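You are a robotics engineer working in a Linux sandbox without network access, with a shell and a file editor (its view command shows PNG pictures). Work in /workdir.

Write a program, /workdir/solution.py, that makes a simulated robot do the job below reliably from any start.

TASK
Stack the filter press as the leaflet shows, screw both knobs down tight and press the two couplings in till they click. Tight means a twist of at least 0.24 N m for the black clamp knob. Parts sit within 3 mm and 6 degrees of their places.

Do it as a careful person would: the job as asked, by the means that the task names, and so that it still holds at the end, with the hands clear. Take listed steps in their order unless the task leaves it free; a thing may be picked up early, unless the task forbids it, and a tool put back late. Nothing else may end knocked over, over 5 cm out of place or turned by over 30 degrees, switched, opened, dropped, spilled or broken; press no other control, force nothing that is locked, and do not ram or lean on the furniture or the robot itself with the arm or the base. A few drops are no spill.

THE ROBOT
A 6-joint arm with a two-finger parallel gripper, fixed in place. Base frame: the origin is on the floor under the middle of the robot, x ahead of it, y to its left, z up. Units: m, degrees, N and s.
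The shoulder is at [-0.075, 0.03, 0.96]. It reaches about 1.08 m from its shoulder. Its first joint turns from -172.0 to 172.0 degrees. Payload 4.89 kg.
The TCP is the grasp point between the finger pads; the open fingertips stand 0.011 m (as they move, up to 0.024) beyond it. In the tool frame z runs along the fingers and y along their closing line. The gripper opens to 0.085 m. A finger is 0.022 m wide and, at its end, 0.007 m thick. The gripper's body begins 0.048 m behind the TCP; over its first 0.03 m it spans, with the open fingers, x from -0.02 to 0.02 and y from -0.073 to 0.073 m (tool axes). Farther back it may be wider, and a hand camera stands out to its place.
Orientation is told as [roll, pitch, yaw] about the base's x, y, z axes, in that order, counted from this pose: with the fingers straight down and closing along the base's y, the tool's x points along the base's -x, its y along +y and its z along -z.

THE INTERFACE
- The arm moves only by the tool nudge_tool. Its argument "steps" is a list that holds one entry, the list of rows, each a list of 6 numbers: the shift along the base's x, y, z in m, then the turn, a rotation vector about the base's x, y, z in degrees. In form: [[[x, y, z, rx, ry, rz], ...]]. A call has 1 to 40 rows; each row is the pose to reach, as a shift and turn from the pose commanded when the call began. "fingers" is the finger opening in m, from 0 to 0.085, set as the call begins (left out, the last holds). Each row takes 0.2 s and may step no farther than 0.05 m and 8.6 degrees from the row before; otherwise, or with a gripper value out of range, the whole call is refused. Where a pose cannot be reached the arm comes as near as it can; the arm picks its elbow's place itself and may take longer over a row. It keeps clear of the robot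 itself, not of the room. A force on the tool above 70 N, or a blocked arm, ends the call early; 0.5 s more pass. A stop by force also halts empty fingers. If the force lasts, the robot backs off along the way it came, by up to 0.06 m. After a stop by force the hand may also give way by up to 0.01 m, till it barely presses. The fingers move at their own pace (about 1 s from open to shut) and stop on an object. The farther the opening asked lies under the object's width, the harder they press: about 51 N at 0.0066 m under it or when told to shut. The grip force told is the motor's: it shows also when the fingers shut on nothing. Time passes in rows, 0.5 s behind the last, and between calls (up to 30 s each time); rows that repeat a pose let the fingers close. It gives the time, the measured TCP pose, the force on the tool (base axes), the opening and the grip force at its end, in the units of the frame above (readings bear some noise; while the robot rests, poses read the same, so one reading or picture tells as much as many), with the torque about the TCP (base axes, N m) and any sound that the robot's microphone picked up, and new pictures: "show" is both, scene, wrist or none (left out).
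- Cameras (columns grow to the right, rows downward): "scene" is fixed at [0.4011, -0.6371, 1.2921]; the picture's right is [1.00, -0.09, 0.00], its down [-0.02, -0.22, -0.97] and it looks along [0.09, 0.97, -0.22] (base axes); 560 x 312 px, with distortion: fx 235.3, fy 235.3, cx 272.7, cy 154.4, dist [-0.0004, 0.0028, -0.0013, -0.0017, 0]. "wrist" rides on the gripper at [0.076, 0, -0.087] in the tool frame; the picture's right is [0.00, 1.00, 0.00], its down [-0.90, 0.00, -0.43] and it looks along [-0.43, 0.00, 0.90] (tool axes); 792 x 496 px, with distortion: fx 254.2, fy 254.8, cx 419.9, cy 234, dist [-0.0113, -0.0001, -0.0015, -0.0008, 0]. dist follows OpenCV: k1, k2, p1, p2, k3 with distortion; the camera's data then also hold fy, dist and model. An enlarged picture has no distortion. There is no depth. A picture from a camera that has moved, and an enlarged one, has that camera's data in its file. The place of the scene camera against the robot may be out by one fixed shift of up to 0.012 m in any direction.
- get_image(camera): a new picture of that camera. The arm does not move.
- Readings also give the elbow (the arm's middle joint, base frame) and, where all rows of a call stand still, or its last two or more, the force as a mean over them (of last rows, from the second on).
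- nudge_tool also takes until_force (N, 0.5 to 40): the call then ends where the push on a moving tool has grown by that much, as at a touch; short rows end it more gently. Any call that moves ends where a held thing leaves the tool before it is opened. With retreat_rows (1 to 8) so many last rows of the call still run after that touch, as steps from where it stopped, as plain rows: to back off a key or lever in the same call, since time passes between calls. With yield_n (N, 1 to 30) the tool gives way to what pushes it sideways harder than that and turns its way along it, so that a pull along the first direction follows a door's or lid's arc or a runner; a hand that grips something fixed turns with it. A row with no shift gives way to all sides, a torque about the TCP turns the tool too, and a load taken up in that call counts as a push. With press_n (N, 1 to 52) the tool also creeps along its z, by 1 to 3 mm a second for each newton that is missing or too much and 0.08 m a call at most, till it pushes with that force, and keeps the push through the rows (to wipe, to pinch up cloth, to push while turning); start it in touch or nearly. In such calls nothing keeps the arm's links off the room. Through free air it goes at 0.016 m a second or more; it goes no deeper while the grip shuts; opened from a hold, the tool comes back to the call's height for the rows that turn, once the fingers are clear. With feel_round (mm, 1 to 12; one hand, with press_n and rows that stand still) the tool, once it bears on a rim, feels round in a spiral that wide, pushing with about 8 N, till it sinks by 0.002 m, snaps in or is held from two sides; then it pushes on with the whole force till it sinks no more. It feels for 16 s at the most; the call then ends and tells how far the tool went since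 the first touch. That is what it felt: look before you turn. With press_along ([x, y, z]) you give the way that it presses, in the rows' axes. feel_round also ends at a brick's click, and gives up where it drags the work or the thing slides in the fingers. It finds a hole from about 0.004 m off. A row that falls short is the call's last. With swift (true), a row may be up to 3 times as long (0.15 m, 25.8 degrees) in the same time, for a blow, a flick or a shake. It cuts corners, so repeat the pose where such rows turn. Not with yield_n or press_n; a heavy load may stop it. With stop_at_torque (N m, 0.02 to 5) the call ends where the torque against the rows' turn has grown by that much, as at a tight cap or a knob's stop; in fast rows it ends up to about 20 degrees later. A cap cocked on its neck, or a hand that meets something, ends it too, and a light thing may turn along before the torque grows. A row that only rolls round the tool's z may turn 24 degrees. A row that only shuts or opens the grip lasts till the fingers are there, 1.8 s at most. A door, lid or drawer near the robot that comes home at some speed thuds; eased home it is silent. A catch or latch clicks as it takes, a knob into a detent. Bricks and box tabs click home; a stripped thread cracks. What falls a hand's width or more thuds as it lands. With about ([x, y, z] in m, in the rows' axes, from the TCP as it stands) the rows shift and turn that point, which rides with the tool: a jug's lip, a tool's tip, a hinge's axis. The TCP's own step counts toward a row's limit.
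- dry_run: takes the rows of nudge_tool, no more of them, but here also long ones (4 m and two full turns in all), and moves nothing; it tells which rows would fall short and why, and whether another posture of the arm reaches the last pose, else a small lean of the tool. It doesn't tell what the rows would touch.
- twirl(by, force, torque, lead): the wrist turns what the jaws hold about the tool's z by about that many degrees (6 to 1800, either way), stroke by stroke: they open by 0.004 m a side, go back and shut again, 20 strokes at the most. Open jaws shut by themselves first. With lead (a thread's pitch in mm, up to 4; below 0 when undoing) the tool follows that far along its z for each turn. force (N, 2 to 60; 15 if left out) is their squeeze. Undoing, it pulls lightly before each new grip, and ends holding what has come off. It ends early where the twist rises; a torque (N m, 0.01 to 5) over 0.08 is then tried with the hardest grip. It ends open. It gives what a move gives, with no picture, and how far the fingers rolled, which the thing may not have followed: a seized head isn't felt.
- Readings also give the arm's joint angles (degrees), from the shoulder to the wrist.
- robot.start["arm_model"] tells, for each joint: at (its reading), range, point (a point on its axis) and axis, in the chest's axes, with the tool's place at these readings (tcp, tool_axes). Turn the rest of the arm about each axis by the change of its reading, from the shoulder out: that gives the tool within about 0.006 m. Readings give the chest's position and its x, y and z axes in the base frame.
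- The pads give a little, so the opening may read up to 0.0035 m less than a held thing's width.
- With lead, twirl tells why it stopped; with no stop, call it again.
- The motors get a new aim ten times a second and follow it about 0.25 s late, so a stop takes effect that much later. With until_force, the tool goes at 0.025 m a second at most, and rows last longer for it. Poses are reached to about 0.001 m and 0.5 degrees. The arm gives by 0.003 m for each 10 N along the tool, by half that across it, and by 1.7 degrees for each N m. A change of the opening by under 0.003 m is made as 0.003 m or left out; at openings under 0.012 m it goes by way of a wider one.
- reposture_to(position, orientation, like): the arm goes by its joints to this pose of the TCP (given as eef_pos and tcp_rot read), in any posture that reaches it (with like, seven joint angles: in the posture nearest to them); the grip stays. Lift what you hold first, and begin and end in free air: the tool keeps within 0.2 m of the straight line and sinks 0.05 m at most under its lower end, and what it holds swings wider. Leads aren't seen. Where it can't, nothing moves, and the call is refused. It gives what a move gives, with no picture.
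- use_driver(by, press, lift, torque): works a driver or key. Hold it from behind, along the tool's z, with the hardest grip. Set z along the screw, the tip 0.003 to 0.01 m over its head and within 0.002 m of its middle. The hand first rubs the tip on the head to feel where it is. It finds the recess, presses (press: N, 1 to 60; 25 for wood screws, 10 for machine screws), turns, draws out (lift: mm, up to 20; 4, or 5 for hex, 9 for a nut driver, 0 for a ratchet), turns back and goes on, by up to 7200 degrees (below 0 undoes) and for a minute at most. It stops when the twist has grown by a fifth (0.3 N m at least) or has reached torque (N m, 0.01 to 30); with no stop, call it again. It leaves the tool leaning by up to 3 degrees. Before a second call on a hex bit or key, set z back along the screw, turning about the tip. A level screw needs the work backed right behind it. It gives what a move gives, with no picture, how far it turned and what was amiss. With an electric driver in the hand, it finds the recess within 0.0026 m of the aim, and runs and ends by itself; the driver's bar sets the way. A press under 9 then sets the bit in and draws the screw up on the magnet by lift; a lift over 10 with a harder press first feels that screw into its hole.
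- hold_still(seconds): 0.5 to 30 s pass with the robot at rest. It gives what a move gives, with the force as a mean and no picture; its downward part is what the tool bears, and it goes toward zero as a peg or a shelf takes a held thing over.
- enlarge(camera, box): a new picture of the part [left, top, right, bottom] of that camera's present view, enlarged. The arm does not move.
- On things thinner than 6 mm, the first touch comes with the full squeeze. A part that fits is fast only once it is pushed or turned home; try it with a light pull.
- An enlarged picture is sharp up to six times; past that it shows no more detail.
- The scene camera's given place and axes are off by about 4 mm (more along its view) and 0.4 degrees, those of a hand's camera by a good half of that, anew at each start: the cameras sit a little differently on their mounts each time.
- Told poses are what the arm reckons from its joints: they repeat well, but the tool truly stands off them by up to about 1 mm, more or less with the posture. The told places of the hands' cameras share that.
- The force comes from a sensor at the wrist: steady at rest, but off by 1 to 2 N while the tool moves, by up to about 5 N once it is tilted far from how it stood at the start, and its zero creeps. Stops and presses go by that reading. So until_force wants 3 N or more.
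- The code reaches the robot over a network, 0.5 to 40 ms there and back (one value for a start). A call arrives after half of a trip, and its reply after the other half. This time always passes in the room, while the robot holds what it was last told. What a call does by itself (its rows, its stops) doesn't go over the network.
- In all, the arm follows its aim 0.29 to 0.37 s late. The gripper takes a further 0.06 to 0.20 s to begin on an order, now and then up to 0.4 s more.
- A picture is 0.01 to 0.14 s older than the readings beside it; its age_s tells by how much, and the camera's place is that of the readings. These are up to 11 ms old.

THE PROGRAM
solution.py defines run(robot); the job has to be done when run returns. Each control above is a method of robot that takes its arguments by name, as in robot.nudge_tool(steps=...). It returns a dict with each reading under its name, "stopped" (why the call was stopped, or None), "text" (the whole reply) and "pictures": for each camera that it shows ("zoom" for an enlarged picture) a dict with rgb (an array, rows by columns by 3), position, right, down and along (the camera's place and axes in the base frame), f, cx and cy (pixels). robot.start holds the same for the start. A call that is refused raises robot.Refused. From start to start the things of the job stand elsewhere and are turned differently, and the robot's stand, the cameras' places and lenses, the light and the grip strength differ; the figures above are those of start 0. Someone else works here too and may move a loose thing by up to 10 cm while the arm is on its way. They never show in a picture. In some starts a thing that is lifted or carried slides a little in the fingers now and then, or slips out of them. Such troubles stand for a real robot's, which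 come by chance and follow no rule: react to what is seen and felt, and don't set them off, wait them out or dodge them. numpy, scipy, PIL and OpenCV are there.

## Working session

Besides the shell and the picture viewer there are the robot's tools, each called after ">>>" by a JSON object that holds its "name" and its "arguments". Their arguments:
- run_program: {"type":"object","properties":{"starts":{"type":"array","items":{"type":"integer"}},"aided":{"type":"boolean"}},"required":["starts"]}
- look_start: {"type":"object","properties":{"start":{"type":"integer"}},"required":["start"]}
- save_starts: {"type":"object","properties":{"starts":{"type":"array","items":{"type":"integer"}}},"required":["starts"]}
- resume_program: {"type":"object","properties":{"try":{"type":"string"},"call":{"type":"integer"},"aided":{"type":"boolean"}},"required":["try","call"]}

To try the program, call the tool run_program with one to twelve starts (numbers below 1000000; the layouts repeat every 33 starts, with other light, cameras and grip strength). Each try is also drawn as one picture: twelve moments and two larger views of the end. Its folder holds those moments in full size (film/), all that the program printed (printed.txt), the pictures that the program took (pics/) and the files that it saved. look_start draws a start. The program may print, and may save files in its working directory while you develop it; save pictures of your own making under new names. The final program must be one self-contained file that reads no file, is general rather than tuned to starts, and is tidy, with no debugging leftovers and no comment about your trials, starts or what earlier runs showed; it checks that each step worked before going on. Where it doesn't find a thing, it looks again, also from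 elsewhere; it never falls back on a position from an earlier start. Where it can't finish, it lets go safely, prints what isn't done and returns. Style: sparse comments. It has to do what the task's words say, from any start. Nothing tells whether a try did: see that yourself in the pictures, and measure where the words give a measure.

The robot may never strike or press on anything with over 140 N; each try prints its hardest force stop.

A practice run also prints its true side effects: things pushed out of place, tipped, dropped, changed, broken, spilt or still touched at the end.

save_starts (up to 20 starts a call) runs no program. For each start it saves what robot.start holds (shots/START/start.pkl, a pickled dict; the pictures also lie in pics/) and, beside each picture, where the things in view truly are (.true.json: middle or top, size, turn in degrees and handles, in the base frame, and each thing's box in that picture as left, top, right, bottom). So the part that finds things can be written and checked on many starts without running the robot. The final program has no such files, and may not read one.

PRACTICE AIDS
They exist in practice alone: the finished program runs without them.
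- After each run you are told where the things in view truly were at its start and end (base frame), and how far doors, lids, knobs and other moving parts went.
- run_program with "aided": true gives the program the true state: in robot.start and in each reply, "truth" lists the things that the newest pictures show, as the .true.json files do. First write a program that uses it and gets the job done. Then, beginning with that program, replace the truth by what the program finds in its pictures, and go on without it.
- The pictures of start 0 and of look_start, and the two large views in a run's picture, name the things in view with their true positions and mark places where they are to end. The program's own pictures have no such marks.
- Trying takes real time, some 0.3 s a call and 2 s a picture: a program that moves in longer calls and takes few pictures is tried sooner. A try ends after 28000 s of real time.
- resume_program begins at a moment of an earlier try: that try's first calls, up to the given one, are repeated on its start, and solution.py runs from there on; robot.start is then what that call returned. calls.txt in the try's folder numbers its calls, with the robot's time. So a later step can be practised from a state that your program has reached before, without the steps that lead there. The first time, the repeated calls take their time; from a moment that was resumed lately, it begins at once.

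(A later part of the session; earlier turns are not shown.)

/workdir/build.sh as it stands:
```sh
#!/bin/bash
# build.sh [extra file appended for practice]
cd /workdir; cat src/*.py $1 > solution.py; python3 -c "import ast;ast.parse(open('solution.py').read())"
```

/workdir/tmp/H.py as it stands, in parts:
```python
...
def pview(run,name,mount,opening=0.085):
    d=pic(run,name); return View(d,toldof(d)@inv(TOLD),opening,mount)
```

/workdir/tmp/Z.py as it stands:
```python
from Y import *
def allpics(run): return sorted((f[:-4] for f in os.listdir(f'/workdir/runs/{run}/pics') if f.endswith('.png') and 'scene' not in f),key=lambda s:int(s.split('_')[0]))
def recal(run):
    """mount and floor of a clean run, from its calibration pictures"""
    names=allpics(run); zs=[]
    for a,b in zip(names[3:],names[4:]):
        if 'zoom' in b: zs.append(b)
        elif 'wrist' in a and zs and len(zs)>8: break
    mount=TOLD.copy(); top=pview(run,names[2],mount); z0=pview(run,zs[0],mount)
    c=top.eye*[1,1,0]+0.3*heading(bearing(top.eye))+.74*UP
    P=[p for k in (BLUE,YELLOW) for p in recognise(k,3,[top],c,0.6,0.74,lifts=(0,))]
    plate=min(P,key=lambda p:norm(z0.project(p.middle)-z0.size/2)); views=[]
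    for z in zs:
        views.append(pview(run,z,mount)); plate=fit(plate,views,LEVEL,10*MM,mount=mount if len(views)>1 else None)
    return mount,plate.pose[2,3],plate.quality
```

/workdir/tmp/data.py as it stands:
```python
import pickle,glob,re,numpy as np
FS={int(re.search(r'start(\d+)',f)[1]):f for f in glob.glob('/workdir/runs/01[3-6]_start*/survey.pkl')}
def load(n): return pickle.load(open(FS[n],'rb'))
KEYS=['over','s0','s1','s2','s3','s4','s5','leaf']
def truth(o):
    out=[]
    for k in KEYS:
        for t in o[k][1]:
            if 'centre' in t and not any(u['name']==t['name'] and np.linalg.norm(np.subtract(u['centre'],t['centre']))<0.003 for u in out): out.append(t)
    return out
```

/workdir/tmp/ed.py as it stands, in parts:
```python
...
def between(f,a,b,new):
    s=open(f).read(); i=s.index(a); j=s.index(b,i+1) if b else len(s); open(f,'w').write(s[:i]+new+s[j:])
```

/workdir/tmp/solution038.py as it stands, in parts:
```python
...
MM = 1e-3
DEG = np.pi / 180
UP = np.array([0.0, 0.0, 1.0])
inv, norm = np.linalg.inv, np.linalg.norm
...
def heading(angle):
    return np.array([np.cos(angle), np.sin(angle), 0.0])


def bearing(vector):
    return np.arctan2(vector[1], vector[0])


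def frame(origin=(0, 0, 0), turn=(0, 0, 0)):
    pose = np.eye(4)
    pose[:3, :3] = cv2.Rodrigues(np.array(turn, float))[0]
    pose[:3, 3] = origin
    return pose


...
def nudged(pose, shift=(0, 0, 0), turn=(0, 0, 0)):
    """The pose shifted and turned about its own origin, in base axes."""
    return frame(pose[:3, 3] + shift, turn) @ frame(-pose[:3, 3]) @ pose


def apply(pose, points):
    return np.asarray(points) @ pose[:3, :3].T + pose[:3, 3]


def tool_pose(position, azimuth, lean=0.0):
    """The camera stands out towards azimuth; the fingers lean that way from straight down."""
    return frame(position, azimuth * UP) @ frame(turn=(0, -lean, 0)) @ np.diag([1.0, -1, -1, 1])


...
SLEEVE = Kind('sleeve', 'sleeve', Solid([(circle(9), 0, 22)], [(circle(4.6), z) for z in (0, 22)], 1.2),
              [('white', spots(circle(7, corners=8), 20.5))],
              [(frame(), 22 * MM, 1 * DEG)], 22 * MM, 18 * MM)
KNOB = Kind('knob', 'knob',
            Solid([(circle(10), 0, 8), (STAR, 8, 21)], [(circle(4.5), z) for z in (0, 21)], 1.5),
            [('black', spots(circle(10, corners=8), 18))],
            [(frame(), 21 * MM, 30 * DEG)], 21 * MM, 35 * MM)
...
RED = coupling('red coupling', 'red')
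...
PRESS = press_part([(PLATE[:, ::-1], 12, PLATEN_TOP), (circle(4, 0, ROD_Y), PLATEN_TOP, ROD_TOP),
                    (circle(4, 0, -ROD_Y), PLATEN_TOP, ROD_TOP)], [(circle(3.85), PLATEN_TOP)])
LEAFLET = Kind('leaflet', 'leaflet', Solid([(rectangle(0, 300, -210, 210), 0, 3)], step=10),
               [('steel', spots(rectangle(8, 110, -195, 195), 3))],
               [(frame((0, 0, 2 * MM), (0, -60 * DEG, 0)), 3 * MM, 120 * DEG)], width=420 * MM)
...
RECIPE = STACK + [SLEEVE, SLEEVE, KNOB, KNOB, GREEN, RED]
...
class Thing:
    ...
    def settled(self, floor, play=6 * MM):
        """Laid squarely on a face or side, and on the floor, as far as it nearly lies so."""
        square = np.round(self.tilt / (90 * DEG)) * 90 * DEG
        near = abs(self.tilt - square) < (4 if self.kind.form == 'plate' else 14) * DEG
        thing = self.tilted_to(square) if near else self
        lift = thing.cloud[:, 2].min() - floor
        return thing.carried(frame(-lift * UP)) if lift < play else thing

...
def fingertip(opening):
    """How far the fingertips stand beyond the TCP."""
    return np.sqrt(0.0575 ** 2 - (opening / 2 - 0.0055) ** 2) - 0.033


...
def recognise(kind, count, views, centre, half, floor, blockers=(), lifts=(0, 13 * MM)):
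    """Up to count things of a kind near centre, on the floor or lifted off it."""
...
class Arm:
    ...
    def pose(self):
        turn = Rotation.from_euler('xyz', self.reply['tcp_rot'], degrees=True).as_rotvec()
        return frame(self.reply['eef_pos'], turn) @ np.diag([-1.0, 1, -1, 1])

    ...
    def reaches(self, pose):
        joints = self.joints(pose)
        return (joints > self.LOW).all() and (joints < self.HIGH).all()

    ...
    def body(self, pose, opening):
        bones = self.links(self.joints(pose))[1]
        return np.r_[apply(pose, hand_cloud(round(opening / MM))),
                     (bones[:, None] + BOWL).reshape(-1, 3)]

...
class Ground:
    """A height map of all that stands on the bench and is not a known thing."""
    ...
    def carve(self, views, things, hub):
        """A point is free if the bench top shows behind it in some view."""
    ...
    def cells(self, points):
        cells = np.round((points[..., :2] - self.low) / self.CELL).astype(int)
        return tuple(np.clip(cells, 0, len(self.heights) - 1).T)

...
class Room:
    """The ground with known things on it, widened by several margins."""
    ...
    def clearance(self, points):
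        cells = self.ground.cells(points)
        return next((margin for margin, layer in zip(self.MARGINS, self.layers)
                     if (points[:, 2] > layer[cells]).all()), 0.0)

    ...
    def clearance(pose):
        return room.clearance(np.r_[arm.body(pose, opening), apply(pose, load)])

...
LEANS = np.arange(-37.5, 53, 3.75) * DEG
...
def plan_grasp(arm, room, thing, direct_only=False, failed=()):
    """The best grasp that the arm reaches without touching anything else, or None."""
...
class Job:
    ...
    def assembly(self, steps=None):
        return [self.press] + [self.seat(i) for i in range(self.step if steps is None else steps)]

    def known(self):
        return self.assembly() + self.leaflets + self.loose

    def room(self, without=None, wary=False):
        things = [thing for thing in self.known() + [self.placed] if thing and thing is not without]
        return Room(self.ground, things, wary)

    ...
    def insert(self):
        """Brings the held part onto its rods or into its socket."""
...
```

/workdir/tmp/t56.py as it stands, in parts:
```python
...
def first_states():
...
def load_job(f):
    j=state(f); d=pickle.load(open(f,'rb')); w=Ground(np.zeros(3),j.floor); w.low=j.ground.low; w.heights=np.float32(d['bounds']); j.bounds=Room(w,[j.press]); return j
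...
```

```bash
cd /workdir/tmp && export OMP_NUM_THREADS=1 && cat > t60.py <<'EOF'
from Z import *
run='038_start38'; mount,floor,pp,sp=pickle.load(open('c38.pkl','rb'))
r=R(); r.start=pickle.load(open('/workdir/shots/38/start.pkl','rb')); j=Job(r); print(j.arm.hub)
j.arm.mount=mount; j.floor=floor; j.press=Thing(PRESS,pp); j.step=11; j.ground=Ground(j.press.middle,floor); j.ground.fixtures=j.ground.heights.copy()
for k in (453,469,485,501):
    V=[pview(run,f'{i:03d}_wrist',mount) for i in range(k,k+11,2)]; A=j.assembly()
    j.leaflets=recognise(LEAFLET,1,V,apply(pp,(0.2,0,0)),0.3,floor,A,lifts=(0,)); left=RECIPE[11:]
    j.loose=[t.settled(floor) for kind in dict.fromkeys(left) for t in recognise(kind,left.count(kind),V,j.press.middle,.55,floor,A+j.leaflets)]
    j.ground.carve(V,j.known(),j.arm.hub); s=j.loose[0]; room=j.room(s); g=plan_grasp(j.arm,room,s); print(k,len(j.leaflets),len(j.loose),g and g.cost, apply(inv(pp),j.leaflets[0].pose[:3,3]),bearing(j.leaflets[0].pose[:3,0])/DEG,norm((s.middle-j.arm.hub)[:2]))
parts={'press':Room(j.ground,j.assembly()),'leaflet':Room(j.ground,j.leaflets)}
for az in np.arange(0,360,7.5):
    row=''
    for lean in LEANS:
        tip=fingertip(.018); back=tip-11*MM*min(1,abs(np.tan(lean))); pos=s.middle-back*np.sin(lean)*heading(az*DEG); pos[2]=floor+.008+tip*np.cos(lean)+11*MM*abs(np.sin(lean))
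        p=tool_pose(pos,az*DEG,lean); B=j.arm.body(p,.026)
        a,b=parts['press'].clearance(B),parts['leaflet'].clearance(B)
        row+=' ' if not (j.arm.reaches(p) and j.arm.reaches(nudged(p,.05*UP))) else str(min(9,int(min(a,b)*1e3+.2))) if a and b else 'L' if a else 'P' if b else '#'
    print(f'{az-45:6.1f} {row}')
EOF
python3 t60.py
```

```text
[0.0599 0.0001 0.9599]
453 1 5 32.47035184311113 [0.1416 0.0087 0.0047] 43.37094217529031 0.9177138035414615
469 1 5 None [0.1414 0.0086 0.0052] 43.407272370125256 0.9185611457922918
485 1 5 14.132662383310596 [0.1412 0.0084 0.0048] 43.38146438153353 0.9176288176766582
501 1 5 None [0.1412 0.0085 0.0047] 43.44068003319964 0.9175346293581694
 -45.0           PPPPPPPPPPPPPPP
 -37.5           PPPPPPPPPPPPPPP
 -30.0           PPPPPPPPPPPPPPP
 -22.5           PPPPPPPPP      
 -15.0                          
  -7.5                          
   0.0           PPPPPPPPPPPPPPP
   7.5           PPPPPPPPPPPPPPP
  15.0           PPPPPPPPPPPPPPP
  22.5           PPPPPPPPPPPPPPP
  30.0           1PPPPPPPPPPPPPP
  37.5           PPPPPPPPPPPPPPP
  45.0           PPPPPPPPPPP####
  52.5           PPPPPPPPPPP####
  60.0           PPPPPPPPPPP####
  67.5           PPPPPPPPPPP####
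  75.0           PPPPPPPPPPP####
  82.5           PPP            
  90.0 PPPPPPPPPPP              
  97.5 PPPPPPPPPPP              
 105.0 PPPPPPPPPPP              
 112.5 PPPPPPPPPPP              
 120.0 PPPPPPPPPPP              
 127.5 PPPPPPPPPPP              
 135.0 PPPPPPPPPPP              
 142.5 PPPPPPPPPPP              
 150.0 PPPPPPPPPPP              
 157.5 PPPPPPPPPPP              
 165.0 PPPPPPPPPPP              
 172.5 PPPPPPPPPPP              
 180.0 PPPPPPPPPPP              
 187.5 PPPPPPPPPPP              
 195.0 PPPPPPPPPPP              
 202.5 PPPPPPPPPPP              
 210.0 PPPPPPPPPPP              
 217.5 ##PPPPPPPPP              
 225.0 #####PPPPPP              
 232.5 ######PPPPP              
 240.0 ######PPPPP              
 247.5 #####PPPPPP              
 255.0 ####PPPPPPP              
 262.5         PPP              
 270.0           PPPPPPPPPPPPPPP
 277.5           PPPPPPPPPPPPPPP
 285.0           PPPPPPPPPPPPPPP
 292.5           PPPPPPPPPPPPPPP
 300.0           PPPPPPPPPPPPPPP
 307.5           1PPPPPPPPPPPPPP
```

```bash
cd /workdir/tmp && export OMP_NUM_THREADS=1 && cat > t61.py <<'EOF'
from t56 import *
import S
rng=np.random.default_rng(1); F=first_states(); cases=[]
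def make():
    for n in sorted(F):
        j=load_job(F[n]); allp=list(j.loose)
        for kind,step in ((SLEEVE,11),(KNOB,13),(RED,15)):
            j.step=step; j.loose=[]; room=j.room(); free=cv2.distanceTransform(np.uint8(room.heights==0),cv2.DIST_L2,5)*Ground.CELL; k=0
            while k<6:
                p=np.r_[rng.uniform(-.12,.13),rng.uniform(-.14,.14),0]
                m=Thing(kind,j.press.pose@frame(p,rng.uniform(0,7)*UP)@kind.rests[0][0])
                if free[j.ground.cells(m.cloud)].min()<0.008: continue
                k+=1; yield n,j,room,m,p
if __name__=='__main__':
    t0=time.time(); out=[]
    for i,(n,j,room,m,p) in enumerate(make()):
        if i%2==int(sys.argv[1]):
            g=plan_grasp(j.arm,room,m); out.append((n,m.kind.name,p,g and g.cost,norm((m.middle-j.arm.hub)[:2]),m.pose))
    pickle.dump(out,open(f'near{sys.argv[1]}.pkl','wb')); print(time.time()-t0)
EOF
cat > t62.py <<'EOF'
import pickle,numpy as np
C=sum((pickle.load(open(f'near{i}.pkl','rb')) for i in (0,1)),[])
for k in ('sleeve','knob','red coupling'):
    c=[x for x in C if x[1]==k]; print(k,len(c),'none',sum(x[3] is None for x in c),'cost>26',sum(x[3] is not None and x[3]>26 for x in c))
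    print('   ',[(x[0],int(x[2][0]*1e3),int(x[2][1]*1e3),round(float(x[4]),2)) for x in c if x[3] is None])
EOF
(timeout 560 python3 t61.py 0 & timeout 560 python3 t61.py 1; wait); python3 t62.py
```

```text
59.5251944065094
60.09464192390442
sleeve 174 none 0 cost>26 2
    []
knob 174 none 2 cost>26 1
    [(19, 74, -32, 0.9), (21, 79, 9, 0.91)]
red coupling 174 none 0 cost>26 12
    []
```

```bash
cd /workdir && export OMP_NUM_THREADS=1 && python3 - <<'EOF'
import sys; sys.path.insert(0,'tmp')
from ed import *
e='src/e_plan.py'
between(e,"        height = 0.36 * kind.height if thing.pose[2, 2] > 0","\n\ndef resting_lean","""        height = 0.36 * kind.height if thing.pose[2, 2] > 0 else 1.5 * MM
        for i in range(24):
            on_a_point = kind is KNOB and i % 2 == 0
            azimuth, cost = bearing(thing.pose[:3, 0]) + i * 15 * DEG, 4 * on_a_point + slant / (5 * DEG)
            yield middle, azimuth, kind.width, height, (0, 0) if proper else None, cost
            yield middle, azimuth, kind.width, height + 5 * MM, None, cost + 5
            for shift in (-7 * MM, 7 * MM):
                yield middle + shift * heading(azimuth), azimuth, kind.width, height, None, cost + 4
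""")
EOF
sed -n '/^def round_holds/,/^def resting_lean/p' src/e_plan.py; cd tmp; python3 t60.py | head -5; (timeout 500 python3 t61.py 0 & timeout 500 python3 t61.py 1; wait); python3 t62.py
```

```text
def round_holds(thing):
    """The same for a sleeve, knob or coupling."""
    kind, middle, proper = thing.kind, thing.middle, thing.askew < 10 * DEG
    slant, axis = np.arccos(min(1, abs(thing.pose[2, 2]))), bearing(thing.pose[:3, 2])
    if slant > 10 * DEG:
        if proper:
            waist = apply(thing.pose, 0.54 * kind.height * UP)
            yield waist, axis + np.pi, kind.width, 1.5 * MM, (45 * DEG, 45 * DEG), 0
        heights = (1.5 * MM, 8 * MM) if kind is KNOB else (1.5 * MM,)
        for azimuth, shift, height in product((axis, axis + np.pi), (0, -6 * MM, 6 * MM), heights):
            point = middle + shift * heading(axis)
            yield point, azimuth, kind.width, height, None, 300 * (abs(shift) + height)
    if slant > 70 * DEG:
        for azimuth, shift in product((axis - 90 * DEG, axis + 90 * DEG), (0, -6 * MM, 6 * MM)):
            point = middle + shift * heading(azimuth)
            yield point, azimuth, kind.height, 1.5 * MM, None, 4 + 300 * abs(shift)
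    if slant >= 20 * DEG:
        for azimuth, shift in product(axis + np.arange(7.5, 360, 15) * DEG, (0, -6 * MM)):
            along, across = heading(azimuth), heading(azimuth + 90 * DEG)
            offsets = thing.cloud - middle - shift * along
            reach = offsets[np.abs(offsets @ along) < 11 * MM] @ across
            point = middle + shift * along + (reach.max() + reach.min()) / 2 * across
            yield point, azimuth, np.ptp(reach), 3 * MM, None, 14 - 300 * shift
    else:
        height = 0.36 * kind.height if thing.pose[2, 2] > 0 else 1.5 * MM
        for i in range(24):
            on_a_point = kind is KNOB and i % 2 == 0
            azimuth, cost = bearing(thing.pose[:3, 0]) + i * 15 * DEG, 4 * on_a_point + slant / (5 * DEG)
            yield middle, azimuth, kind.width, height, (0, 0) if proper else None, cost
            yield middle, azimuth, kind.width, height + 5 * MM, None, cost + 5
            for shift in (-7 * MM, 7 * MM):
                yield middle + shift * heading(azimuth), azimuth, kind.width, height, None, cost + 4


def resting_lean(held, tilt):
[0.0599 0.0001 0.9599]
453 1 5 32.47035184311113 [0.1416 0.0087 0.0047] 43.37094217529031 0.9177138035414615
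469 1 5 48.106788289263946 [0.1414 0.0086 0.0052] 43.407272370125256 0.9185611457922918
485 1 5 14.132662383310596 [0.1412 0.0084 0.0048] 43.38146438153353 0.9176288176766582
501 1 5 None [0.1412 0.0085 0.0047] 43.44068003319964 0.9175346293581694
117.00015544891357
119.65081119537354
sleeve 174 none 0 cost>26 0
    []
knob 174 none 0 cost>26 2
    []
red coupling 174 none 0 cost>26 12
    []
```

```bash
cd /workdir && ./build.sh tmp/dbg.py; df -h /workdir | tail -1
```

```text
/dev/vda        252G   20G   62G  25% /
```

>>> {"name": "run_program", "arguments": {"starts": [34,37,39,42,43,46,47,51,53,54,55,56]}}

```text
start 34: the program ran to its end; ended at 1286 s after 629 calls; force stops 1, the hardest at 70 N; side effects: none; picture: runs/040_start34/film.png
truly, at the start (base frame, m): blue drain plate middle [0.359, 0.601, 0.745], turned -129.0 degrees; white filter pad middle [0.615, 0.367, 0.756], turned -42.0 degrees; yellow spacer frame middle [0.25, 0.677, 0.745], turned -46.0 degrees; blue drain plate middle [0.337, 0.408, 0.745], turned -85.0 degrees; black filter pad middle [0.675, 0.433, 0.756], turned -42.0 degrees; yellow spacer frame middle [0.317, 0.74, 0.745], turned -38.0 degrees; blue drain plate middle [0.423, 0.817, 0.745], turned -146.0 degrees; brown filter pad middle [0.554, 0.3, 0.756], turned -42.0 degrees; yellow spacer frame middle [0.22, 0.843, 0.745], turned -20.0 degrees; steel head plate middle [0.641, 0.172, 0.747], turned 170.0 degrees; white sleeve middle [0.598, 0.649, 0.751], turned 130.0 degrees; white sleeve middle [0.664, 0.604, 0.751], turned -12.0 degrees; black clamp knob middle [0.751, 0.346, 0.75], turned -132.0 degrees; black clamp knob middle [0.933, 0.525, 0.75], turned -83.0 degrees; red inlet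 coupling middle [0.465, 0.644, 0.748], turned 59.0 degrees; green outlet coupling middle [0.399, 0.518, 0.748], turned -35.0 degrees
truly, at the end (base frame, m): white filter pad middle [0.553, 0.54, 0.788], turned -45.0 degrees; yellow spacer frame middle [0.554, 0.54, 0.819], turned 135.0 degrees; blue drain plate middle [0.554, 0.54, 0.829], turned 135.0 degrees; black filter pad middle [0.554, 0.539, 0.812], turned 135.0 degrees; brown filter pad middle [0.554, 0.54, 0.836], turned -45.0 degrees; yellow spacer frame middle [0.553, 0.54, 0.795], turned 135.0 degrees; steel head plate middle [0.553, 0.54, 0.855], turned 135.0 degrees; white sleeve middle [0.522, 0.572, 0.873], turned 163.0 degrees; white sleeve middle [0.585, 0.507, 0.873], turned 20.0 degrees; black clamp knob middle [0.522, 0.571, 0.894], turned -117.0 degrees; black clamp knob middle [0.585, 0.508, 0.894], turned -98.0 degrees; red inlet coupling middle [0.554, 0.54, 0.873], turned -151.0 degrees; green outlet coupling middle [0.511, 0.497, 0.783], turned -151.0 degrees; filter press base middle [0.545, 0.531, 0.817], turned -45.0 degrees; leaflet middle [0.743, 0.714, 0.873], turned -46.0 degrees; coupling block middle [0.465, 0.451, 0.749], turned -45.0 degrees
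Trouble: the blue plate is not where it was
The filter press is assembled.

start 37: the program ran to its end; ended at 1332 s after 663 calls; force stops 0; side effects: none; picture: runs/040_start37/film.png
truly, at the start (base frame, m): blue drain plate middle [0.246, 0.553, 0.745], turned -85.0 degrees; white filter pad middle [0.734, 0.402, 0.756], turned -45.0 degrees; yellow spacer frame middle [0.31, 0.678, 0.745], turned -23.0 degrees; blue drain plate middle [0.473, 0.624, 0.745], turned -41.0 degrees; black filter pad middle [0.798, 0.465, 0.756], turned -45.0 degrees; yellow spacer frame middle [0.375, 0.766, 0.745], turned -26.0 degrees; blue drain plate middle [0.538, 0.694, 0.745], turned -40.0 degrees; brown filter pad middle [0.67, 0.338, 0.756], turned -45.0 degrees; yellow spacer frame middle [0.481, 0.874, 0.745], turned 57.0 degrees; steel head plate middle [0.753, 0.229, 0.747], turned -88.0 degrees; white sleeve middle [0.858, 0.249, 0.751], turned 97.0 degrees; white sleeve middle [0.545, 0.295, 0.751], turned 99.0 degrees; black clamp knob middle [0.901, 0.414, 0.75], turned 113.0 degrees; black clamp knob middle [0.826, 0.344, 0.75], turned 32.0 degrees; red inlet coupling middle [0.448, 0.376, 0.748], turned -180.0 degrees; green outlet coupling middle [0.57, 0.377, 0.748], turned -161.0 degrees
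truly, at the end (base frame, m): blue drain plate middle [0.625, 0.539, 0.781], turned 135.0 degrees; white filter pad middle [0.624, 0.539, 0.788], turned -45.0 degrees; yellow spacer frame middle [0.625, 0.539, 0.795], turned -45.0 degrees; blue drain plate middle [0.625, 0.539, 0.829], turned -45.0 degrees; yellow spacer frame middle [0.624, 0.539, 0.819], turned -45.0 degrees; blue drain plate middle [0.625, 0.539, 0.805], turned -45.0 degrees; yellow spacer frame middle [0.624, 0.54, 0.843], turned -45.0 degrees; steel head plate middle [0.625, 0.54, 0.855], turned 135.0 degrees; white sleeve middle [0.593, 0.572, 0.873], turned 134.0 degrees; white sleeve middle [0.656, 0.508, 0.873], turned 137.0 degrees; black clamp knob middle [0.593, 0.571, 0.894], turned 101.0 degrees; black clamp knob middle [0.656, 0.508, 0.894], turned 131.0 degrees; red inlet coupling middle [0.625, 0.539, 0.873], turned -150.0 degrees; green outlet coupling middle [0.582, 0.497, 0.783], turned -151.0 degrees; filter press base middle [0.616, 0.531, 0.817], turned -45.0 degrees; leaflet middle [0.808, 0.686, 0.873], turned -41.0 degrees
Trouble: stopped in row 5: the held thing left the tool; the commanded pose is now the measured one
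The filter press is assembled.

start 39: the program ran to its end; ended at 1528 s after 753 calls; force stops 0; side effects: none; picture: runs/040_start39/film.png
truly, at the start (base frame, m): blue drain plate middle [0.414, 0.397, 0.745], turned -160.0 degrees; white filter pad middle [0.686, 0.425, 0.756], turned -42.0 degrees; yellow spacer frame middle [0.254, 0.738, 0.745], turned -34.0 degrees; blue drain plate middle [0.648, 0.663, 0.745], turned -48.0 degrees; black filter pad middle [0.746, 0.491, 0.756], turned -42.0 degrees; yellow spacer frame middle [0.334, 0.817, 0.745], turned -49.0 degrees; blue drain plate middle [0.491, 0.738, 0.745], turned -8.0 degrees; brown filter pad middle [0.626, 0.358, 0.756], turned -42.0 degrees; yellow spacer frame middle [0.409, 0.918, 0.745], turned 55.0 degrees; steel head plate middle [0.689, 0.242, 0.747], turned 72.0 degrees; white sleeve middle [0.866, 0.523, 0.751], turned -177.0 degrees; white sleeve middle [0.561, 0.417, 0.751], turned 1.0 degrees; black clamp knob middle [0.865, 0.353, 0.75], turned -164.0 degrees; black clamp knob middle [0.994, 0.452, 0.75], turned 115.0 degrees; red inlet coupling middle [0.381, 0.633, 0.748], turned 169.0 degrees; green outlet coupling middle [0.391, 0.558, 0.748], turned 144.0 degrees
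truly, at the end (base frame, m): blue drain plate middle [0.589, 0.575, 0.781], turned 135.0 degrees; white filter pad middle [0.589, 0.575, 0.788], turned -45.0 degrees; yellow spacer frame middle [0.589, 0.574, 0.819], turned 135.0 degrees; blue drain plate middle [0.589, 0.575, 0.829], turned 135.0 degrees; yellow spacer frame middle [0.589, 0.575, 0.795], turned 135.0 degrees; blue drain plate middle [0.59, 0.575, 0.805], turned 135.0 degrees; yellow spacer frame middle [0.59, 0.575, 0.843], turned -45.0 degrees; steel head plate middle [0.589, 0.575, 0.855], turned -45.0 degrees; white sleeve middle [0.621, 0.543, 0.873], turned -157.0 degrees; white sleeve middle [0.557, 0.607, 0.873], turned 55.0 degrees; black clamp knob middle [0.557, 0.607, 0.894], turned -171.0 degrees; black clamp knob middle [0.621, 0.543, 0.894], turned 115.0 degrees; red inlet coupling middle [0.589, 0.575, 0.873], turned -150.0 degrees; green outlet coupling middle [0.547, 0.532, 0.783], turned -149.0 degrees; filter press base middle [0.58, 0.566, 0.817], turned -45.0 degrees; leaflet middle [0.758, 0.76, 0.873], turned -45.0 degrees
Trouble: stopped in row 5: the held thing left the tool; the commanded pose is now the measured one
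Trouble: stopped in row 13: the held thing left the tool; the commanded pose is now the measured one
Trouble: stopped in row 20: the held thing left the tool; the commanded pose is now the measured one
Trouble: stopped in row 7: the held thing left the tool; the commanded pose is now the measured one
The filter press is assembled.

start 42: the program ran to its end; ended at 1375 s after 665 calls; force stops 1, the hardest at 76 N; side effects: none; picture: runs/040_start42/film.png
truly, at the start (base frame, m): blue drain plate middle [0.421, 0.588, 0.745], turned -45.0 degrees; white filter pad middle [0.739, 0.377, 0.756], turned -43.0 degrees; yellow spacer frame middle [0.265, 0.546, 0.745], turned 22.0 degrees; blue drain plate middle [0.435, 0.413, 0.745], turned 126.0 degrees; black filter pad middle [0.8, 0.443, 0.756], turned -43.0 degrees; yellow spacer frame middle [0.433, 0.713, 0.745], turned 146.0 degrees; blue drain plate middle [0.548, 0.732, 0.745], turned -36.0 degrees; brown filter pad middle [0.678, 0.311, 0.756], turned -43.0 degrees; yellow spacer frame middle [0.397, 0.895, 0.745], turned 101.0 degrees; steel head plate middle [0.899, 0.349, 0.747], turned 158.0 degrees; white sleeve middle [0.57, 0.201, 0.751], turned 163.0 degrees; black clamp knob middle [0.711, 0.596, 0.75], turned 115.0 degrees; black clamp knob middle [0.938, 0.504, 0.75], turned 62.0 degrees; red inlet coupling middle [0.556, 0.268, 0.748], turned -121.0 degrees; green outlet coupling middle [0.474, 0.517, 0.748], turned 23.0 degrees; coupling block middle [0.536, 0.451, 0.749], turned -45.0 degrees
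truly, at the end (base frame, m): blue drain plate middle [0.624, 0.54, 0.805], turned 135.0 degrees; yellow spacer frame middle [0.624, 0.539, 0.795], turned -45.0 degrees; blue drain plate middle [0.625, 0.54, 0.829], turned 135.0 degrees; yellow spacer frame middle [0.624, 0.539, 0.819], turned 135.0 degrees; blue drain plate middle [0.625, 0.539, 0.781], turned -45.0 degrees; brown filter pad middle [0.625, 0.539, 0.836], turned -44.0 degrees; yellow spacer frame middle [0.625, 0.539, 0.843], turned -45.0 degrees; steel head plate middle [0.625, 0.54, 0.855], turned 135.0 degrees; white sleeve middle [0.656, 0.507, 0.873], turned -158.0 degrees; white sleeve middle [0.593, 0.571, 0.873], turned -109.0 degrees; black clamp knob middle [0.593, 0.571, 0.894], turned -130.0 degrees; black clamp knob middle [0.656, 0.508, 0.894], turned -50.0 degrees; red inlet coupling middle [0.625, 0.54, 0.873], turned -150.0 degrees; green outlet coupling middle [0.582, 0.497, 0.783], turned -150.0 degrees; filter press base middle [0.616, 0.531, 0.817], turned -45.0 degrees; leaflet middle [0.793, 0.732, 0.873], turned -45.0 degrees
Trouble: stopped in row 14: the held thing left the tool; the commanded pose is now the measured one
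The filter press is assembled.

start 43: the program ran to its end; ended at 1290 s after 623 calls; force stops 1, the hardest at 70 N; side effects: none; picture: runs/040_start43/film.png
truly, at the start (base frame, m): blue drain plate middle [0.424, 0.516, 0.745], turned -55.0 degrees; white filter pad middle [0.757, 0.336, 0.756], turned -55.0 degrees; yellow spacer frame middle [0.217, 0.633, 0.745], turned 134.0 degrees; blue drain plate middle [0.548, 0.646, 0.745], turned 145.0 degrees; black filter pad middle [0.83, 0.388, 0.756], turned -55.0 degrees; yellow spacer frame middle [0.408, 0.343, 0.745], turned 67.0 degrees; blue drain plate middle [0.349, 0.731, 0.745], turned -84.0 degrees; brown filter pad middle [0.683, 0.284, 0.756], turned -55.0 degrees; yellow spacer frame middle [0.528, 0.844, 0.745], turned -17.0 degrees; steel head plate middle [0.746, 0.091, 0.747], turned 43.0 degrees; white sleeve middle [0.7, 0.148, 0.751], turned 140.0 degrees; white sleeve middle [0.556, 0.239, 0.751], turned -67.0 degrees; black clamp knob middle [0.668, 0.558, 0.75], turned 62.0 degrees; black clamp knob middle [0.911, 0.254, 0.75], turned -88.0 degrees; red inlet coupling middle [0.495, 0.303, 0.748], turned -175.0 degrees; green outlet coupling middle [0.493, 0.554, 0.748], turned 39.0 degrees
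truly, at the end (base frame, m): blue drain plate middle [0.624, 0.469, 0.829], turned 135.0 degrees; white filter pad middle [0.624, 0.468, 0.788], turned -45.0 degrees; yellow spacer frame middle [0.624, 0.469, 0.819], turned -45.0 degrees; blue drain plate middle [0.624, 0.468, 0.805], turned 135.0 degrees; black filter pad middle [0.624, 0.469, 0.812], turned -45.0 degrees; blue drain plate middle [0.624, 0.469, 0.781], turned 135.0 degrees; brown filter pad middle [0.624, 0.468, 0.836], turned -45.0 degrees; yellow spacer frame middle [0.624, 0.468, 0.843], turned -45.0 degrees; steel head plate middle [0.624, 0.469, 0.855], turned -45.0 degrees; white sleeve middle [0.657, 0.437, 0.873], turned 151.0 degrees; white sleeve middle [0.593, 0.501, 0.872], turned -29.0 degrees; black clamp knob middle [0.656, 0.437, 0.894], turned -151.0 degrees; black clamp knob middle [0.592, 0.501, 0.894], turned -125.0 degrees; red inlet coupling middle [0.624, 0.469, 0.873], turned -150.0 degrees; green outlet coupling middle [0.582, 0.426, 0.783], turned -150.0 degrees; filter press base middle [0.615, 0.46, 0.817], turned -45.0 degrees
Trouble: stopped in row 6: the held thing left the tool; the commanded pose is now the measured one
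The filter press is assembled.

start 46: the program ran to its end; ended at 1829 s after 911 calls; force stops 0; side effects: none; picture: runs/040_start46/film.png
truly, at the start (base frame, m): blue drain plate middle [0.374, 0.597, 0.745], turned 15.0 degrees; white filter pad middle [0.676, 0.377, 0.756], turned -45.0 degrees; yellow spacer frame middle [0.178, 0.726, 0.745], turned 133.0 degrees; blue drain plate middle [0.271, 0.491, 0.745], turned 109.0 degrees; black filter pad middle [0.74, 0.44, 0.756], turned -45.0 degrees; yellow spacer frame middle [0.272, 0.839, 0.745], turned -86.0 degrees; blue drain plate middle [0.596, 0.657, 0.745], turned 136.0 degrees; brown filter pad middle [0.612, 0.314, 0.756], turned -45.0 degrees; yellow spacer frame middle [0.477, 0.832, 0.745], turned -150.0 degrees; steel head plate middle [0.581, 0.154, 0.747], turned 24.0 degrees; white sleeve middle [0.665, 0.084, 0.751], turned 146.0 degrees; white sleeve middle [0.654, 0.225, 0.751], turned -66.0 degrees; black clamp knob middle [0.885, 0.358, 0.75], turned 170.0 degrees; black clamp knob middle [0.467, 0.308, 0.75], turned -79.0 degrees; red inlet coupling middle [0.51, 0.367, 0.748], turned 58.0 degrees; green outlet coupling middle [0.374, 0.736, 0.748], turned 46.0 degrees
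truly, at the end (base frame, m): white filter pad middle [0.554, 0.539, 0.788], turned -45.0 degrees; yellow spacer frame middle [0.554, 0.539, 0.819], turned -45.0 degrees; black filter pad middle [0.554, 0.539, 0.812], turned -45.0 degrees; yellow spacer frame middle [0.554, 0.539, 0.795], turned 135.0 degrees; blue drain plate middle [0.554, 0.54, 0.829], turned 135.0 degrees; brown filter pad middle [0.554, 0.54, 0.836], turned -45.0 degrees; yellow spacer frame middle [0.554, 0.54, 0.843], turned -45.0 degrees; steel head plate middle [0.554, 0.54, 0.855], turned -45.0 degrees; white sleeve middle [0.585, 0.507, 0.872], turned -173.0 degrees; white sleeve middle [0.522, 0.572, 0.873], turned -21.0 degrees; black clamp knob middle [0.586, 0.508, 0.894], turned 146.0 degrees; black clamp knob middle [0.522, 0.571, 0.894], turned -90.0 degrees; red inlet coupling middle [0.554, 0.54, 0.873], turned -150.0 degrees; green outlet coupling middle [0.511, 0.497, 0.783], turned 149.0 degrees; filter press base middle [0.545, 0.531, 0.817], turned -45.0 degrees; coupling block middle [0.465, 0.451, 0.749], turned -45.0 degrees
Trouble: stopped in row 6: the held thing left the tool; the commanded pose is now the measured one
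Trouble: stopped in row 4: the held thing left the tool; the commanded pose is now the measured one
Trouble: stopped in row 7: the held thing left the tool; the commanded pose is now the measured one
Trouble: stopped in row 6: the held thing left the tool; the commanded pose is now the measured one
Trouble: stopped in row 6: the held thing left the tool; the commanded pose is now the measured one
Trouble: the red coupling is not in the fingers as it should be
The filter press is assembled.

start 47: the program ran to its end; ended at 1430 s after 694 calls; force stops 0; side effects: none; picture: runs/040_start47/film.png
truly, at the start (base frame, m): blue drain plate middle [0.318, 0.517, 0.745], turned 139.0 degrees; white filter pad middle [0.642, 0.451, 0.756], turned -42.0 degrees; yellow spacer frame middle [0.19, 0.638, 0.745], turned -131.0 degrees; blue drain plate middle [0.376, 0.663, 0.745], turned 66.0 degrees; black filter pad middle [0.702, 0.518, 0.756], turned -42.0 degrees; yellow spacer frame middle [0.224, 0.919, 0.745], turned -11.0 degrees; blue drain plate middle [0.474, 0.779, 0.745], turned -41.0 degrees; brown filter pad middle [0.581, 0.384, 0.756], turned -42.0 degrees; yellow spacer frame middle [0.445, 0.952, 0.745], turned -21.0 degrees; steel head plate middle [0.495, 0.312, 0.747], turned -96.0 degrees; white sleeve middle [0.869, 0.512, 0.751], turned -104.0 degrees; white sleeve middle [0.694, 0.379, 0.751], turned 101.0 degrees; black clamp knob middle [0.819, 0.423, 0.75], turned -48.0 degrees; black clamp knob middle [0.92, 0.438, 0.75], turned -79.0 degrees; red inlet coupling middle [0.405, 0.39, 0.748], turned -122.0 degrees
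truly, at the end (base frame, m): blue drain plate middle [0.553, 0.61, 0.805], turned -45.0 degrees; yellow spacer frame middle [0.554, 0.611, 0.795], turned 135.0 degrees; blue drain plate middle [0.553, 0.61, 0.781], turned -45.0 degrees; yellow spacer frame middle [0.554, 0.61, 0.819], turned -45.0 degrees; blue drain plate middle [0.553, 0.611, 0.829], turned -45.0 degrees; brown filter pad middle [0.554, 0.61, 0.836], turned -45.0 degrees; yellow spacer frame middle [0.554, 0.61, 0.843], turned -44.0 degrees; steel head plate middle [0.554, 0.611, 0.855], turned 135.0 degrees; white sleeve middle [0.585, 0.579, 0.873], turned -83.0 degrees; white sleeve middle [0.522, 0.642, 0.873], turned 124.0 degrees; black clamp knob middle [0.522, 0.642, 0.894], turned -81.0 degrees; black clamp knob middle [0.586, 0.578, 0.894], turned -95.0 degrees; red inlet coupling middle [0.554, 0.611, 0.873], turned -152.0 degrees; green outlet coupling middle [0.511, 0.568, 0.783], turned -150.0 degrees; filter press base middle [0.545, 0.601, 0.817], turned -45.0 degrees; leaflet middle [0.749, 0.737, 0.873], turned -47.0 degrees
Trouble: the fingers missed the blue plate
Trouble: stopped in row 4: the held thing left the tool; the commanded pose is now the measured one
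Trouble: stopped in row 5: the held thing left the tool; the commanded pose is now the measured one
The filter press is assembled.

start 51: the program ran to its end; ended at 1445 s after 680 calls; force stops 0; side effects: none; picture: runs/040_start51/film.png
truly, at the start (base frame, m): blue drain plate middle [0.543, 0.062, 0.745], turned 67.0 degrees; white filter pad middle [0.722, -0.295, 0.756], turned -93.0 degrees; yellow spacer frame middle [0.533, 0.269, 0.745], turned -115.0 degrees; blue drain plate middle [0.499, -0.119, 0.745], turned -80.0 degrees; black filter pad middle [0.812, -0.3, 0.756], turned -93.0 degrees; yellow spacer frame middle [0.704, 0.23, 0.745], turned -109.0 degrees; blue drain plate middle [0.751, 0.061, 0.745], turned 124.0 degrees; brown filter pad middle [0.632, -0.291, 0.756], turned -93.0 degrees; yellow spacer frame middle [0.934, 0.177, 0.745], turned -9.0 degrees; steel head plate middle [0.589, -0.431, 0.747], turned -68.0 degrees; white sleeve middle [0.887, -0.359, 0.751], turned 5.0 degrees; white sleeve middle [0.754, -0.402, 0.751], turned -123.0 degrees; black clamp knob middle [0.817, -0.406, 0.75], turned -87.0 degrees; black clamp knob middle [0.898, -0.495, 0.75], turned 108.0 degrees; red inlet coupling middle [0.518, -0.239, 0.748], turned 172.0 degrees; green outlet coupling middle [0.826, -0.098, 0.748], turned -62.0 degrees
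truly, at the end (base frame, m): blue drain plate middle [0.723, -0.11, 0.805], turned -90.0 degrees; white filter pad middle [0.723, -0.11, 0.788], turned -90.0 degrees; yellow spacer frame middle [0.723, -0.109, 0.795], turned 90.0 degrees; blue drain plate middle [0.723, -0.109, 0.829], turned -90.0 degrees; black filter pad middle [0.723, -0.11, 0.812], turned -90.0 degrees; yellow spacer frame middle [0.723, -0.11, 0.819], turned 91.0 degrees; blue drain plate middle [0.723, -0.11, 0.781], turned 91.0 degrees; brown filter pad middle [0.723, -0.11, 0.836], turned -90.0 degrees; yellow spacer frame middle [0.723, -0.109, 0.843], turned -90.0 degrees; steel head plate middle [0.723, -0.11, 0.855], turned -91.0 degrees; white sleeve middle [0.722, -0.155, 0.873], turned 83.0 degrees; white sleeve middle [0.724, -0.065, 0.872], turned -76.0 degrees; black clamp knob middle [0.723, -0.065, 0.894], turned -111.0 degrees; black clamp knob middle [0.723, -0.155, 0.894], turned 105.0 degrees; red inlet coupling middle [0.723, -0.11, 0.873], turned 165.0 degrees; green outlet coupling middle [0.663, -0.11, 0.784], turned 61.0 degrees
Trouble: stopped in row 6: the held thing left the tool; the commanded pose is now the measured one
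Trouble: stopped in row 4: the held thing left the tool; the commanded pose is now the measured one
Trouble: stopped in row 7: the held thing left the tool; the commanded pose is now the measured one
The filter press is assembled.

start 53: the program ran to its end; ended at 2056 s after 861 calls; force stops 0; side effects: none; picture: runs/040_start53/film.png
truly, at the start (base frame, m): blue drain plate middle [0.437, 0.578, 0.745], turned 135.0 degrees; white filter pad middle [0.795, 0.368, 0.756], turned -38.0 degrees; yellow spacer frame middle [0.287, 0.551, 0.745], turned -99.0 degrees; blue drain plate middle [0.526, 0.612, 0.745], turned -47.0 degrees; black filter pad middle [0.85, 0.439, 0.756], turned -38.0 degrees; yellow spacer frame middle [0.321, 0.722, 0.745], turned 154.0 degrees; blue drain plate middle [0.564, 0.711, 0.745], turned -43.0 degrees; brown filter pad middle [0.74, 0.296, 0.756], turned -38.0 degrees; yellow spacer frame middle [0.537, 0.871, 0.745], turned -29.0 degrees; steel head plate middle [0.636, 0.192, 0.747], turned 73.0 degrees; white sleeve middle [0.89, 0.25, 0.751], turned 48.0 degrees; white sleeve middle [0.678, 0.099, 0.751], turned -89.0 degrees; black clamp knob middle [0.794, 0.189, 0.75], turned -48.0 degrees; black clamp knob middle [0.957, 0.347, 0.75], turned -103.0 degrees; red inlet coupling middle [0.445, 0.446, 0.748], turned -129.0 degrees; coupling block middle [0.571, 0.416, 0.749], turned -45.0 degrees
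truly, at the end (base frame, m): blue drain plate middle [0.659, 0.504, 0.805], turned -45.0 degrees; white filter pad middle [0.66, 0.505, 0.788], turned -45.0 degrees; yellow spacer frame middle [0.661, 0.504, 0.795], turned 135.0 degrees; blue drain plate middle [0.66, 0.504, 0.829], turned 135.0 degrees; black filter pad middle [0.66, 0.504, 0.812], turned -45.0 degrees; yellow spacer frame middle [0.66, 0.504, 0.819], turned 135.0 degrees; blue drain plate middle [0.66, 0.504, 0.781], turned -45.0 degrees; brown filter pad middle [0.66, 0.504, 0.836], turned -45.0 degrees; yellow spacer frame middle [0.66, 0.504, 0.843], turned -45.0 degrees; steel head plate middle [0.66, 0.504, 0.855], turned -45.0 degrees; white sleeve middle [0.628, 0.536, 0.873], turned 83.0 degrees; white sleeve middle [0.691, 0.472, 0.873], turned -36.0 degrees; black clamp knob middle [0.628, 0.536, 0.894], turned -52.0 degrees; black clamp knob middle [0.692, 0.472, 0.894], turned -101.0 degrees; red inlet coupling middle [0.445, 0.446, 0.748], turned -129.0 degrees; green outlet coupling middle [0.49, 0.575, 0.763], turned -150.0 degrees
Trouble: the fingers missed the yellow frame
Trouble: stopped in row 2: the held thing left the tool; the commanded pose is now the measured one
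Trouble: stopped in row 6: the held thing left the tool; the commanded pose is now the measured one
Trouble: stopped in row 4: the held thing left the tool; the commanded pose is now the measured one
Trouble: no green coupling is in sight and within reach
Trouble: no green coupling is in sight and within reach
Trouble: no green coupling is in sight and within reach
Trouble: no green coupling is in sight and within reach
Trouble: no green coupling is in sight and within reach
Trouble: no green coupling is in sight and within reach
Trouble: no green coupling is in sight and within reach
Trouble: no green coupling is in sight and within reach
Trouble: no green coupling is in sight and within reach
Not fitted: green coupling, red coupling

start 54: the program ran to its end; ended at 1420 s after 668 calls; force stops 0; side effects: none; picture: runs/040_start54/film.png
truly, at the start (base frame, m): blue drain plate middle [0.247, 0.704, 0.745], turned 134.0 degrees; white filter pad middle [0.729, 0.48, 0.756], turned -48.0 degrees; yellow spacer frame middle [0.279, 0.777, 0.745], turned -43.0 degrees; blue drain plate middle [0.399, 0.575, 0.745], turned 30.0 degrees; black filter pad middle [0.797, 0.54, 0.756], turned -48.0 degrees; yellow spacer frame middle [0.326, 0.873, 0.745], turned 140.0 degrees; blue drain plate middle [0.499, 0.769, 0.745], turned -21.0 degrees; brown filter pad middle [0.662, 0.42, 0.756], turned -48.0 degrees; yellow spacer frame middle [0.462, 0.945, 0.745], turned -103.0 degrees; steel head plate middle [0.739, 0.29, 0.747], turned 59.0 degrees; white sleeve middle [0.662, 0.212, 0.751], turned 162.0 degrees; white sleeve middle [0.57, 0.393, 0.751], turned -51.0 degrees; black clamp knob middle [0.602, 0.312, 0.75], turned 106.0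 degrees; black clamp knob middle [0.922, 0.52, 0.75], turned -73.0 degrees; red inlet coupling middle [0.443, 0.408, 0.748], turned -160.0 degrees; green outlet coupling middle [0.509, 0.461, 0.748], turned -1.0 degrees
truly, at the end (base frame, m): blue drain plate middle [0.624, 0.61, 0.829], turned -45.0 degrees; yellow spacer frame middle [0.624, 0.61, 0.819], turned 135.0 degrees; blue drain plate middle [0.624, 0.611, 0.781], turned -45.0 degrees; yellow spacer frame middle [0.624, 0.61, 0.795], turned -45.0 degrees; blue drain plate middle [0.625, 0.61, 0.805], turned -45.0 degrees; brown filter pad middle [0.624, 0.611, 0.836], turned -45.0 degrees; yellow spacer frame middle [0.625, 0.61, 0.843], turned 135.0 degrees; steel head plate middle [0.624, 0.611, 0.855], turned -45.0 degrees; white sleeve middle [0.593, 0.641, 0.873], turned -156.0 degrees; white sleeve middle [0.656, 0.578, 0.873], turned -43.0 degrees; black clamp knob middle [0.593, 0.642, 0.894], turned 88.0 degrees; black clamp knob middle [0.656, 0.578, 0.894], turned -86.0 degrees; red inlet coupling middle [0.624, 0.61, 0.873], turned -149.0 degrees; green outlet coupling middle [0.582, 0.568, 0.783], turned -150.0 degrees; filter press base middle [0.615, 0.601, 0.817], turned -45.0 degrees; coupling block middle [0.536, 0.522, 0.749], turned -45.0 degrees
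Trouble: stopped in row 6: the held thing left the tool; the commanded pose is now the measured one
Trouble: stopped in row 4: the held thing left the tool; the commanded pose is now the measured one
Trouble: the yellow frame is not where it was
The filter press is assembled.

start 55: the program ran to its end; ended at 1345 s after 667 calls; force stops 1, the hardest at 86 N; side effects: none; picture: runs/040_start55/film.png
truly, at the start (base frame, m): blue drain plate middle [0.435, 0.542, 0.745], turned -42.0 degrees; white filter pad middle [0.734, 0.331, 0.756], turned -45.0 degrees; yellow spacer frame middle [0.269, 0.374, 0.745], turned 144.0 degrees; blue drain plate middle [0.217, 0.594, 0.745], turned 35.0 degrees; black filter pad middle [0.798, 0.395, 0.756], turned -45.0 degrees; yellow spacer frame middle [0.317, 0.67, 0.745], turned -38.0 degrees; blue drain plate middle [0.506, 0.598, 0.745], turned 130.0 degrees; brown filter pad middle [0.67, 0.267, 0.756], turned -45.0 degrees; yellow spacer frame middle [0.526, 0.804, 0.745], turned 100.0 degrees; steel head plate middle [0.766, 0.106, 0.747], turned -117.0 degrees; white sleeve middle [0.571, 0.125, 0.751], turned 22.0 degrees; white sleeve middle [0.62, 0.226, 0.751], turned -101.0 degrees; black clamp knob middle [0.956, 0.361, 0.75], turned 33.0 degrees; black clamp knob middle [0.857, 0.227, 0.75], turned 67.0 degrees; red inlet coupling middle [0.527, 0.304, 0.748], turned 39.0 degrees; green outlet coupling middle [0.574, 0.629, 0.748], turned -167.0 degrees
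truly, at the end (base frame, m): blue drain plate middle [0.624, 0.469, 0.805], turned -45.0 degrees; white filter pad middle [0.624, 0.469, 0.788], turned -45.0 degrees; yellow spacer frame middle [0.624, 0.469, 0.795], turned 135.0 degrees; blue drain plate middle [0.624, 0.469, 0.781], turned -45.0 degrees; yellow spacer frame middle [0.625, 0.468, 0.819], turned 135.0 degrees; blue drain plate middle [0.624, 0.468, 0.829], turned -45.0 degrees; brown filter pad middle [0.625, 0.469, 0.836], turned -45.0 degrees; yellow spacer frame middle [0.625, 0.469, 0.843], turned -45.0 degrees; steel head plate middle [0.625, 0.469, 0.855], turned 135.0 degrees; white sleeve middle [0.657, 0.437, 0.873], turned 64.0 degrees; white sleeve middle [0.593, 0.501, 0.872], turned -62.0 degrees; black clamp knob middle [0.656, 0.437, 0.894], turned 17.0 degrees; black clamp knob middle [0.593, 0.501, 0.894], turned 31.0 degrees; red inlet coupling middle [0.625, 0.47, 0.873], turned -152.0 degrees; green outlet coupling middle [0.582, 0.426, 0.783], turned -150.0 degrees; filter press base middle [0.616, 0.46, 0.817], turned -45.0 degrees
The filter press is assembled.

start 56: the program ran to its end; ended at 1225 s after 598 calls; force stops 0; side effects: none; picture: runs/040_start56/film.png
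truly, at the start (base frame, m): blue drain plate middle [0.193, 0.505, 0.745], turned -68.0 degrees; white filter pad middle [0.555, 0.385, 0.756], turned -45.0 degrees; yellow spacer frame middle [0.147, 0.755, 0.745], turned 141.0 degrees; blue drain plate middle [0.356, 0.617, 0.745], turned -117.0 degrees; black filter pad middle [0.619, 0.448, 0.756], turned -45.0 degrees; yellow spacer frame middle [0.256, 0.766, 0.745], turned -49.0 degrees; blue drain plate middle [0.409, 0.713, 0.745], turned -43.0 degrees; brown filter pad middle [0.491, 0.322, 0.756], turned -45.0 degrees; yellow spacer frame middle [0.355, 0.936, 0.745], turned -17.0 degrees; steel head plate middle [0.742, 0.267, 0.747], turned 45.0 degrees; white sleeve middle [0.65, 0.215, 0.751], turned 62.0 degrees; white sleeve middle [0.496, 0.169, 0.751], turned -88.0 degrees; black clamp knob middle [0.819, 0.49, 0.75], turned -79.0 degrees; black clamp knob middle [0.857, 0.36, 0.75], turned 112.0 degrees; red inlet coupling middle [0.35, 0.407, 0.748], turned -122.0 degrees; green outlet coupling middle [0.215, 0.618, 0.748], turned -144.0 degrees
truly, at the end (base frame, m): blue drain plate middle [0.483, 0.539, 0.781], turned 135.0 degrees; yellow spacer frame middle [0.484, 0.54, 0.819], turned -45.0 degrees; black filter pad middle [0.483, 0.54, 0.812], turned -45.0 degrees; yellow spacer frame middle [0.483, 0.539, 0.795], turned 135.0 degrees; blue drain plate middle [0.484, 0.54, 0.829], turned 135.0 degrees; brown filter pad middle [0.484, 0.539, 0.836], turned -45.0 degrees; steel head plate middle [0.483, 0.54, 0.855], turned -45.0 degrees; white sleeve middle [0.515, 0.508, 0.873], turned 102.0 degrees; white sleeve middle [0.452, 0.572, 0.873], turned -55.0 degrees; black clamp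 knob middle [0.515, 0.508, 0.894], turned 177.0 degrees; black clamp knob middle [0.451, 0.572, 0.894], turned 71.0 degrees; red inlet coupling middle [0.483, 0.54, 0.873], turned -150.0 degrees; green outlet coupling middle [0.441, 0.497, 0.783], turned -150.0 degrees; filter press base middle [0.474, 0.531, 0.817], turned -45.0 degrees; leaflet middle [0.643, 0.707, 0.873], turned -50.0 degrees; coupling block middle [0.395, 0.451, 0.749], turned -45.0 degrees
The filter press is assembled.
```

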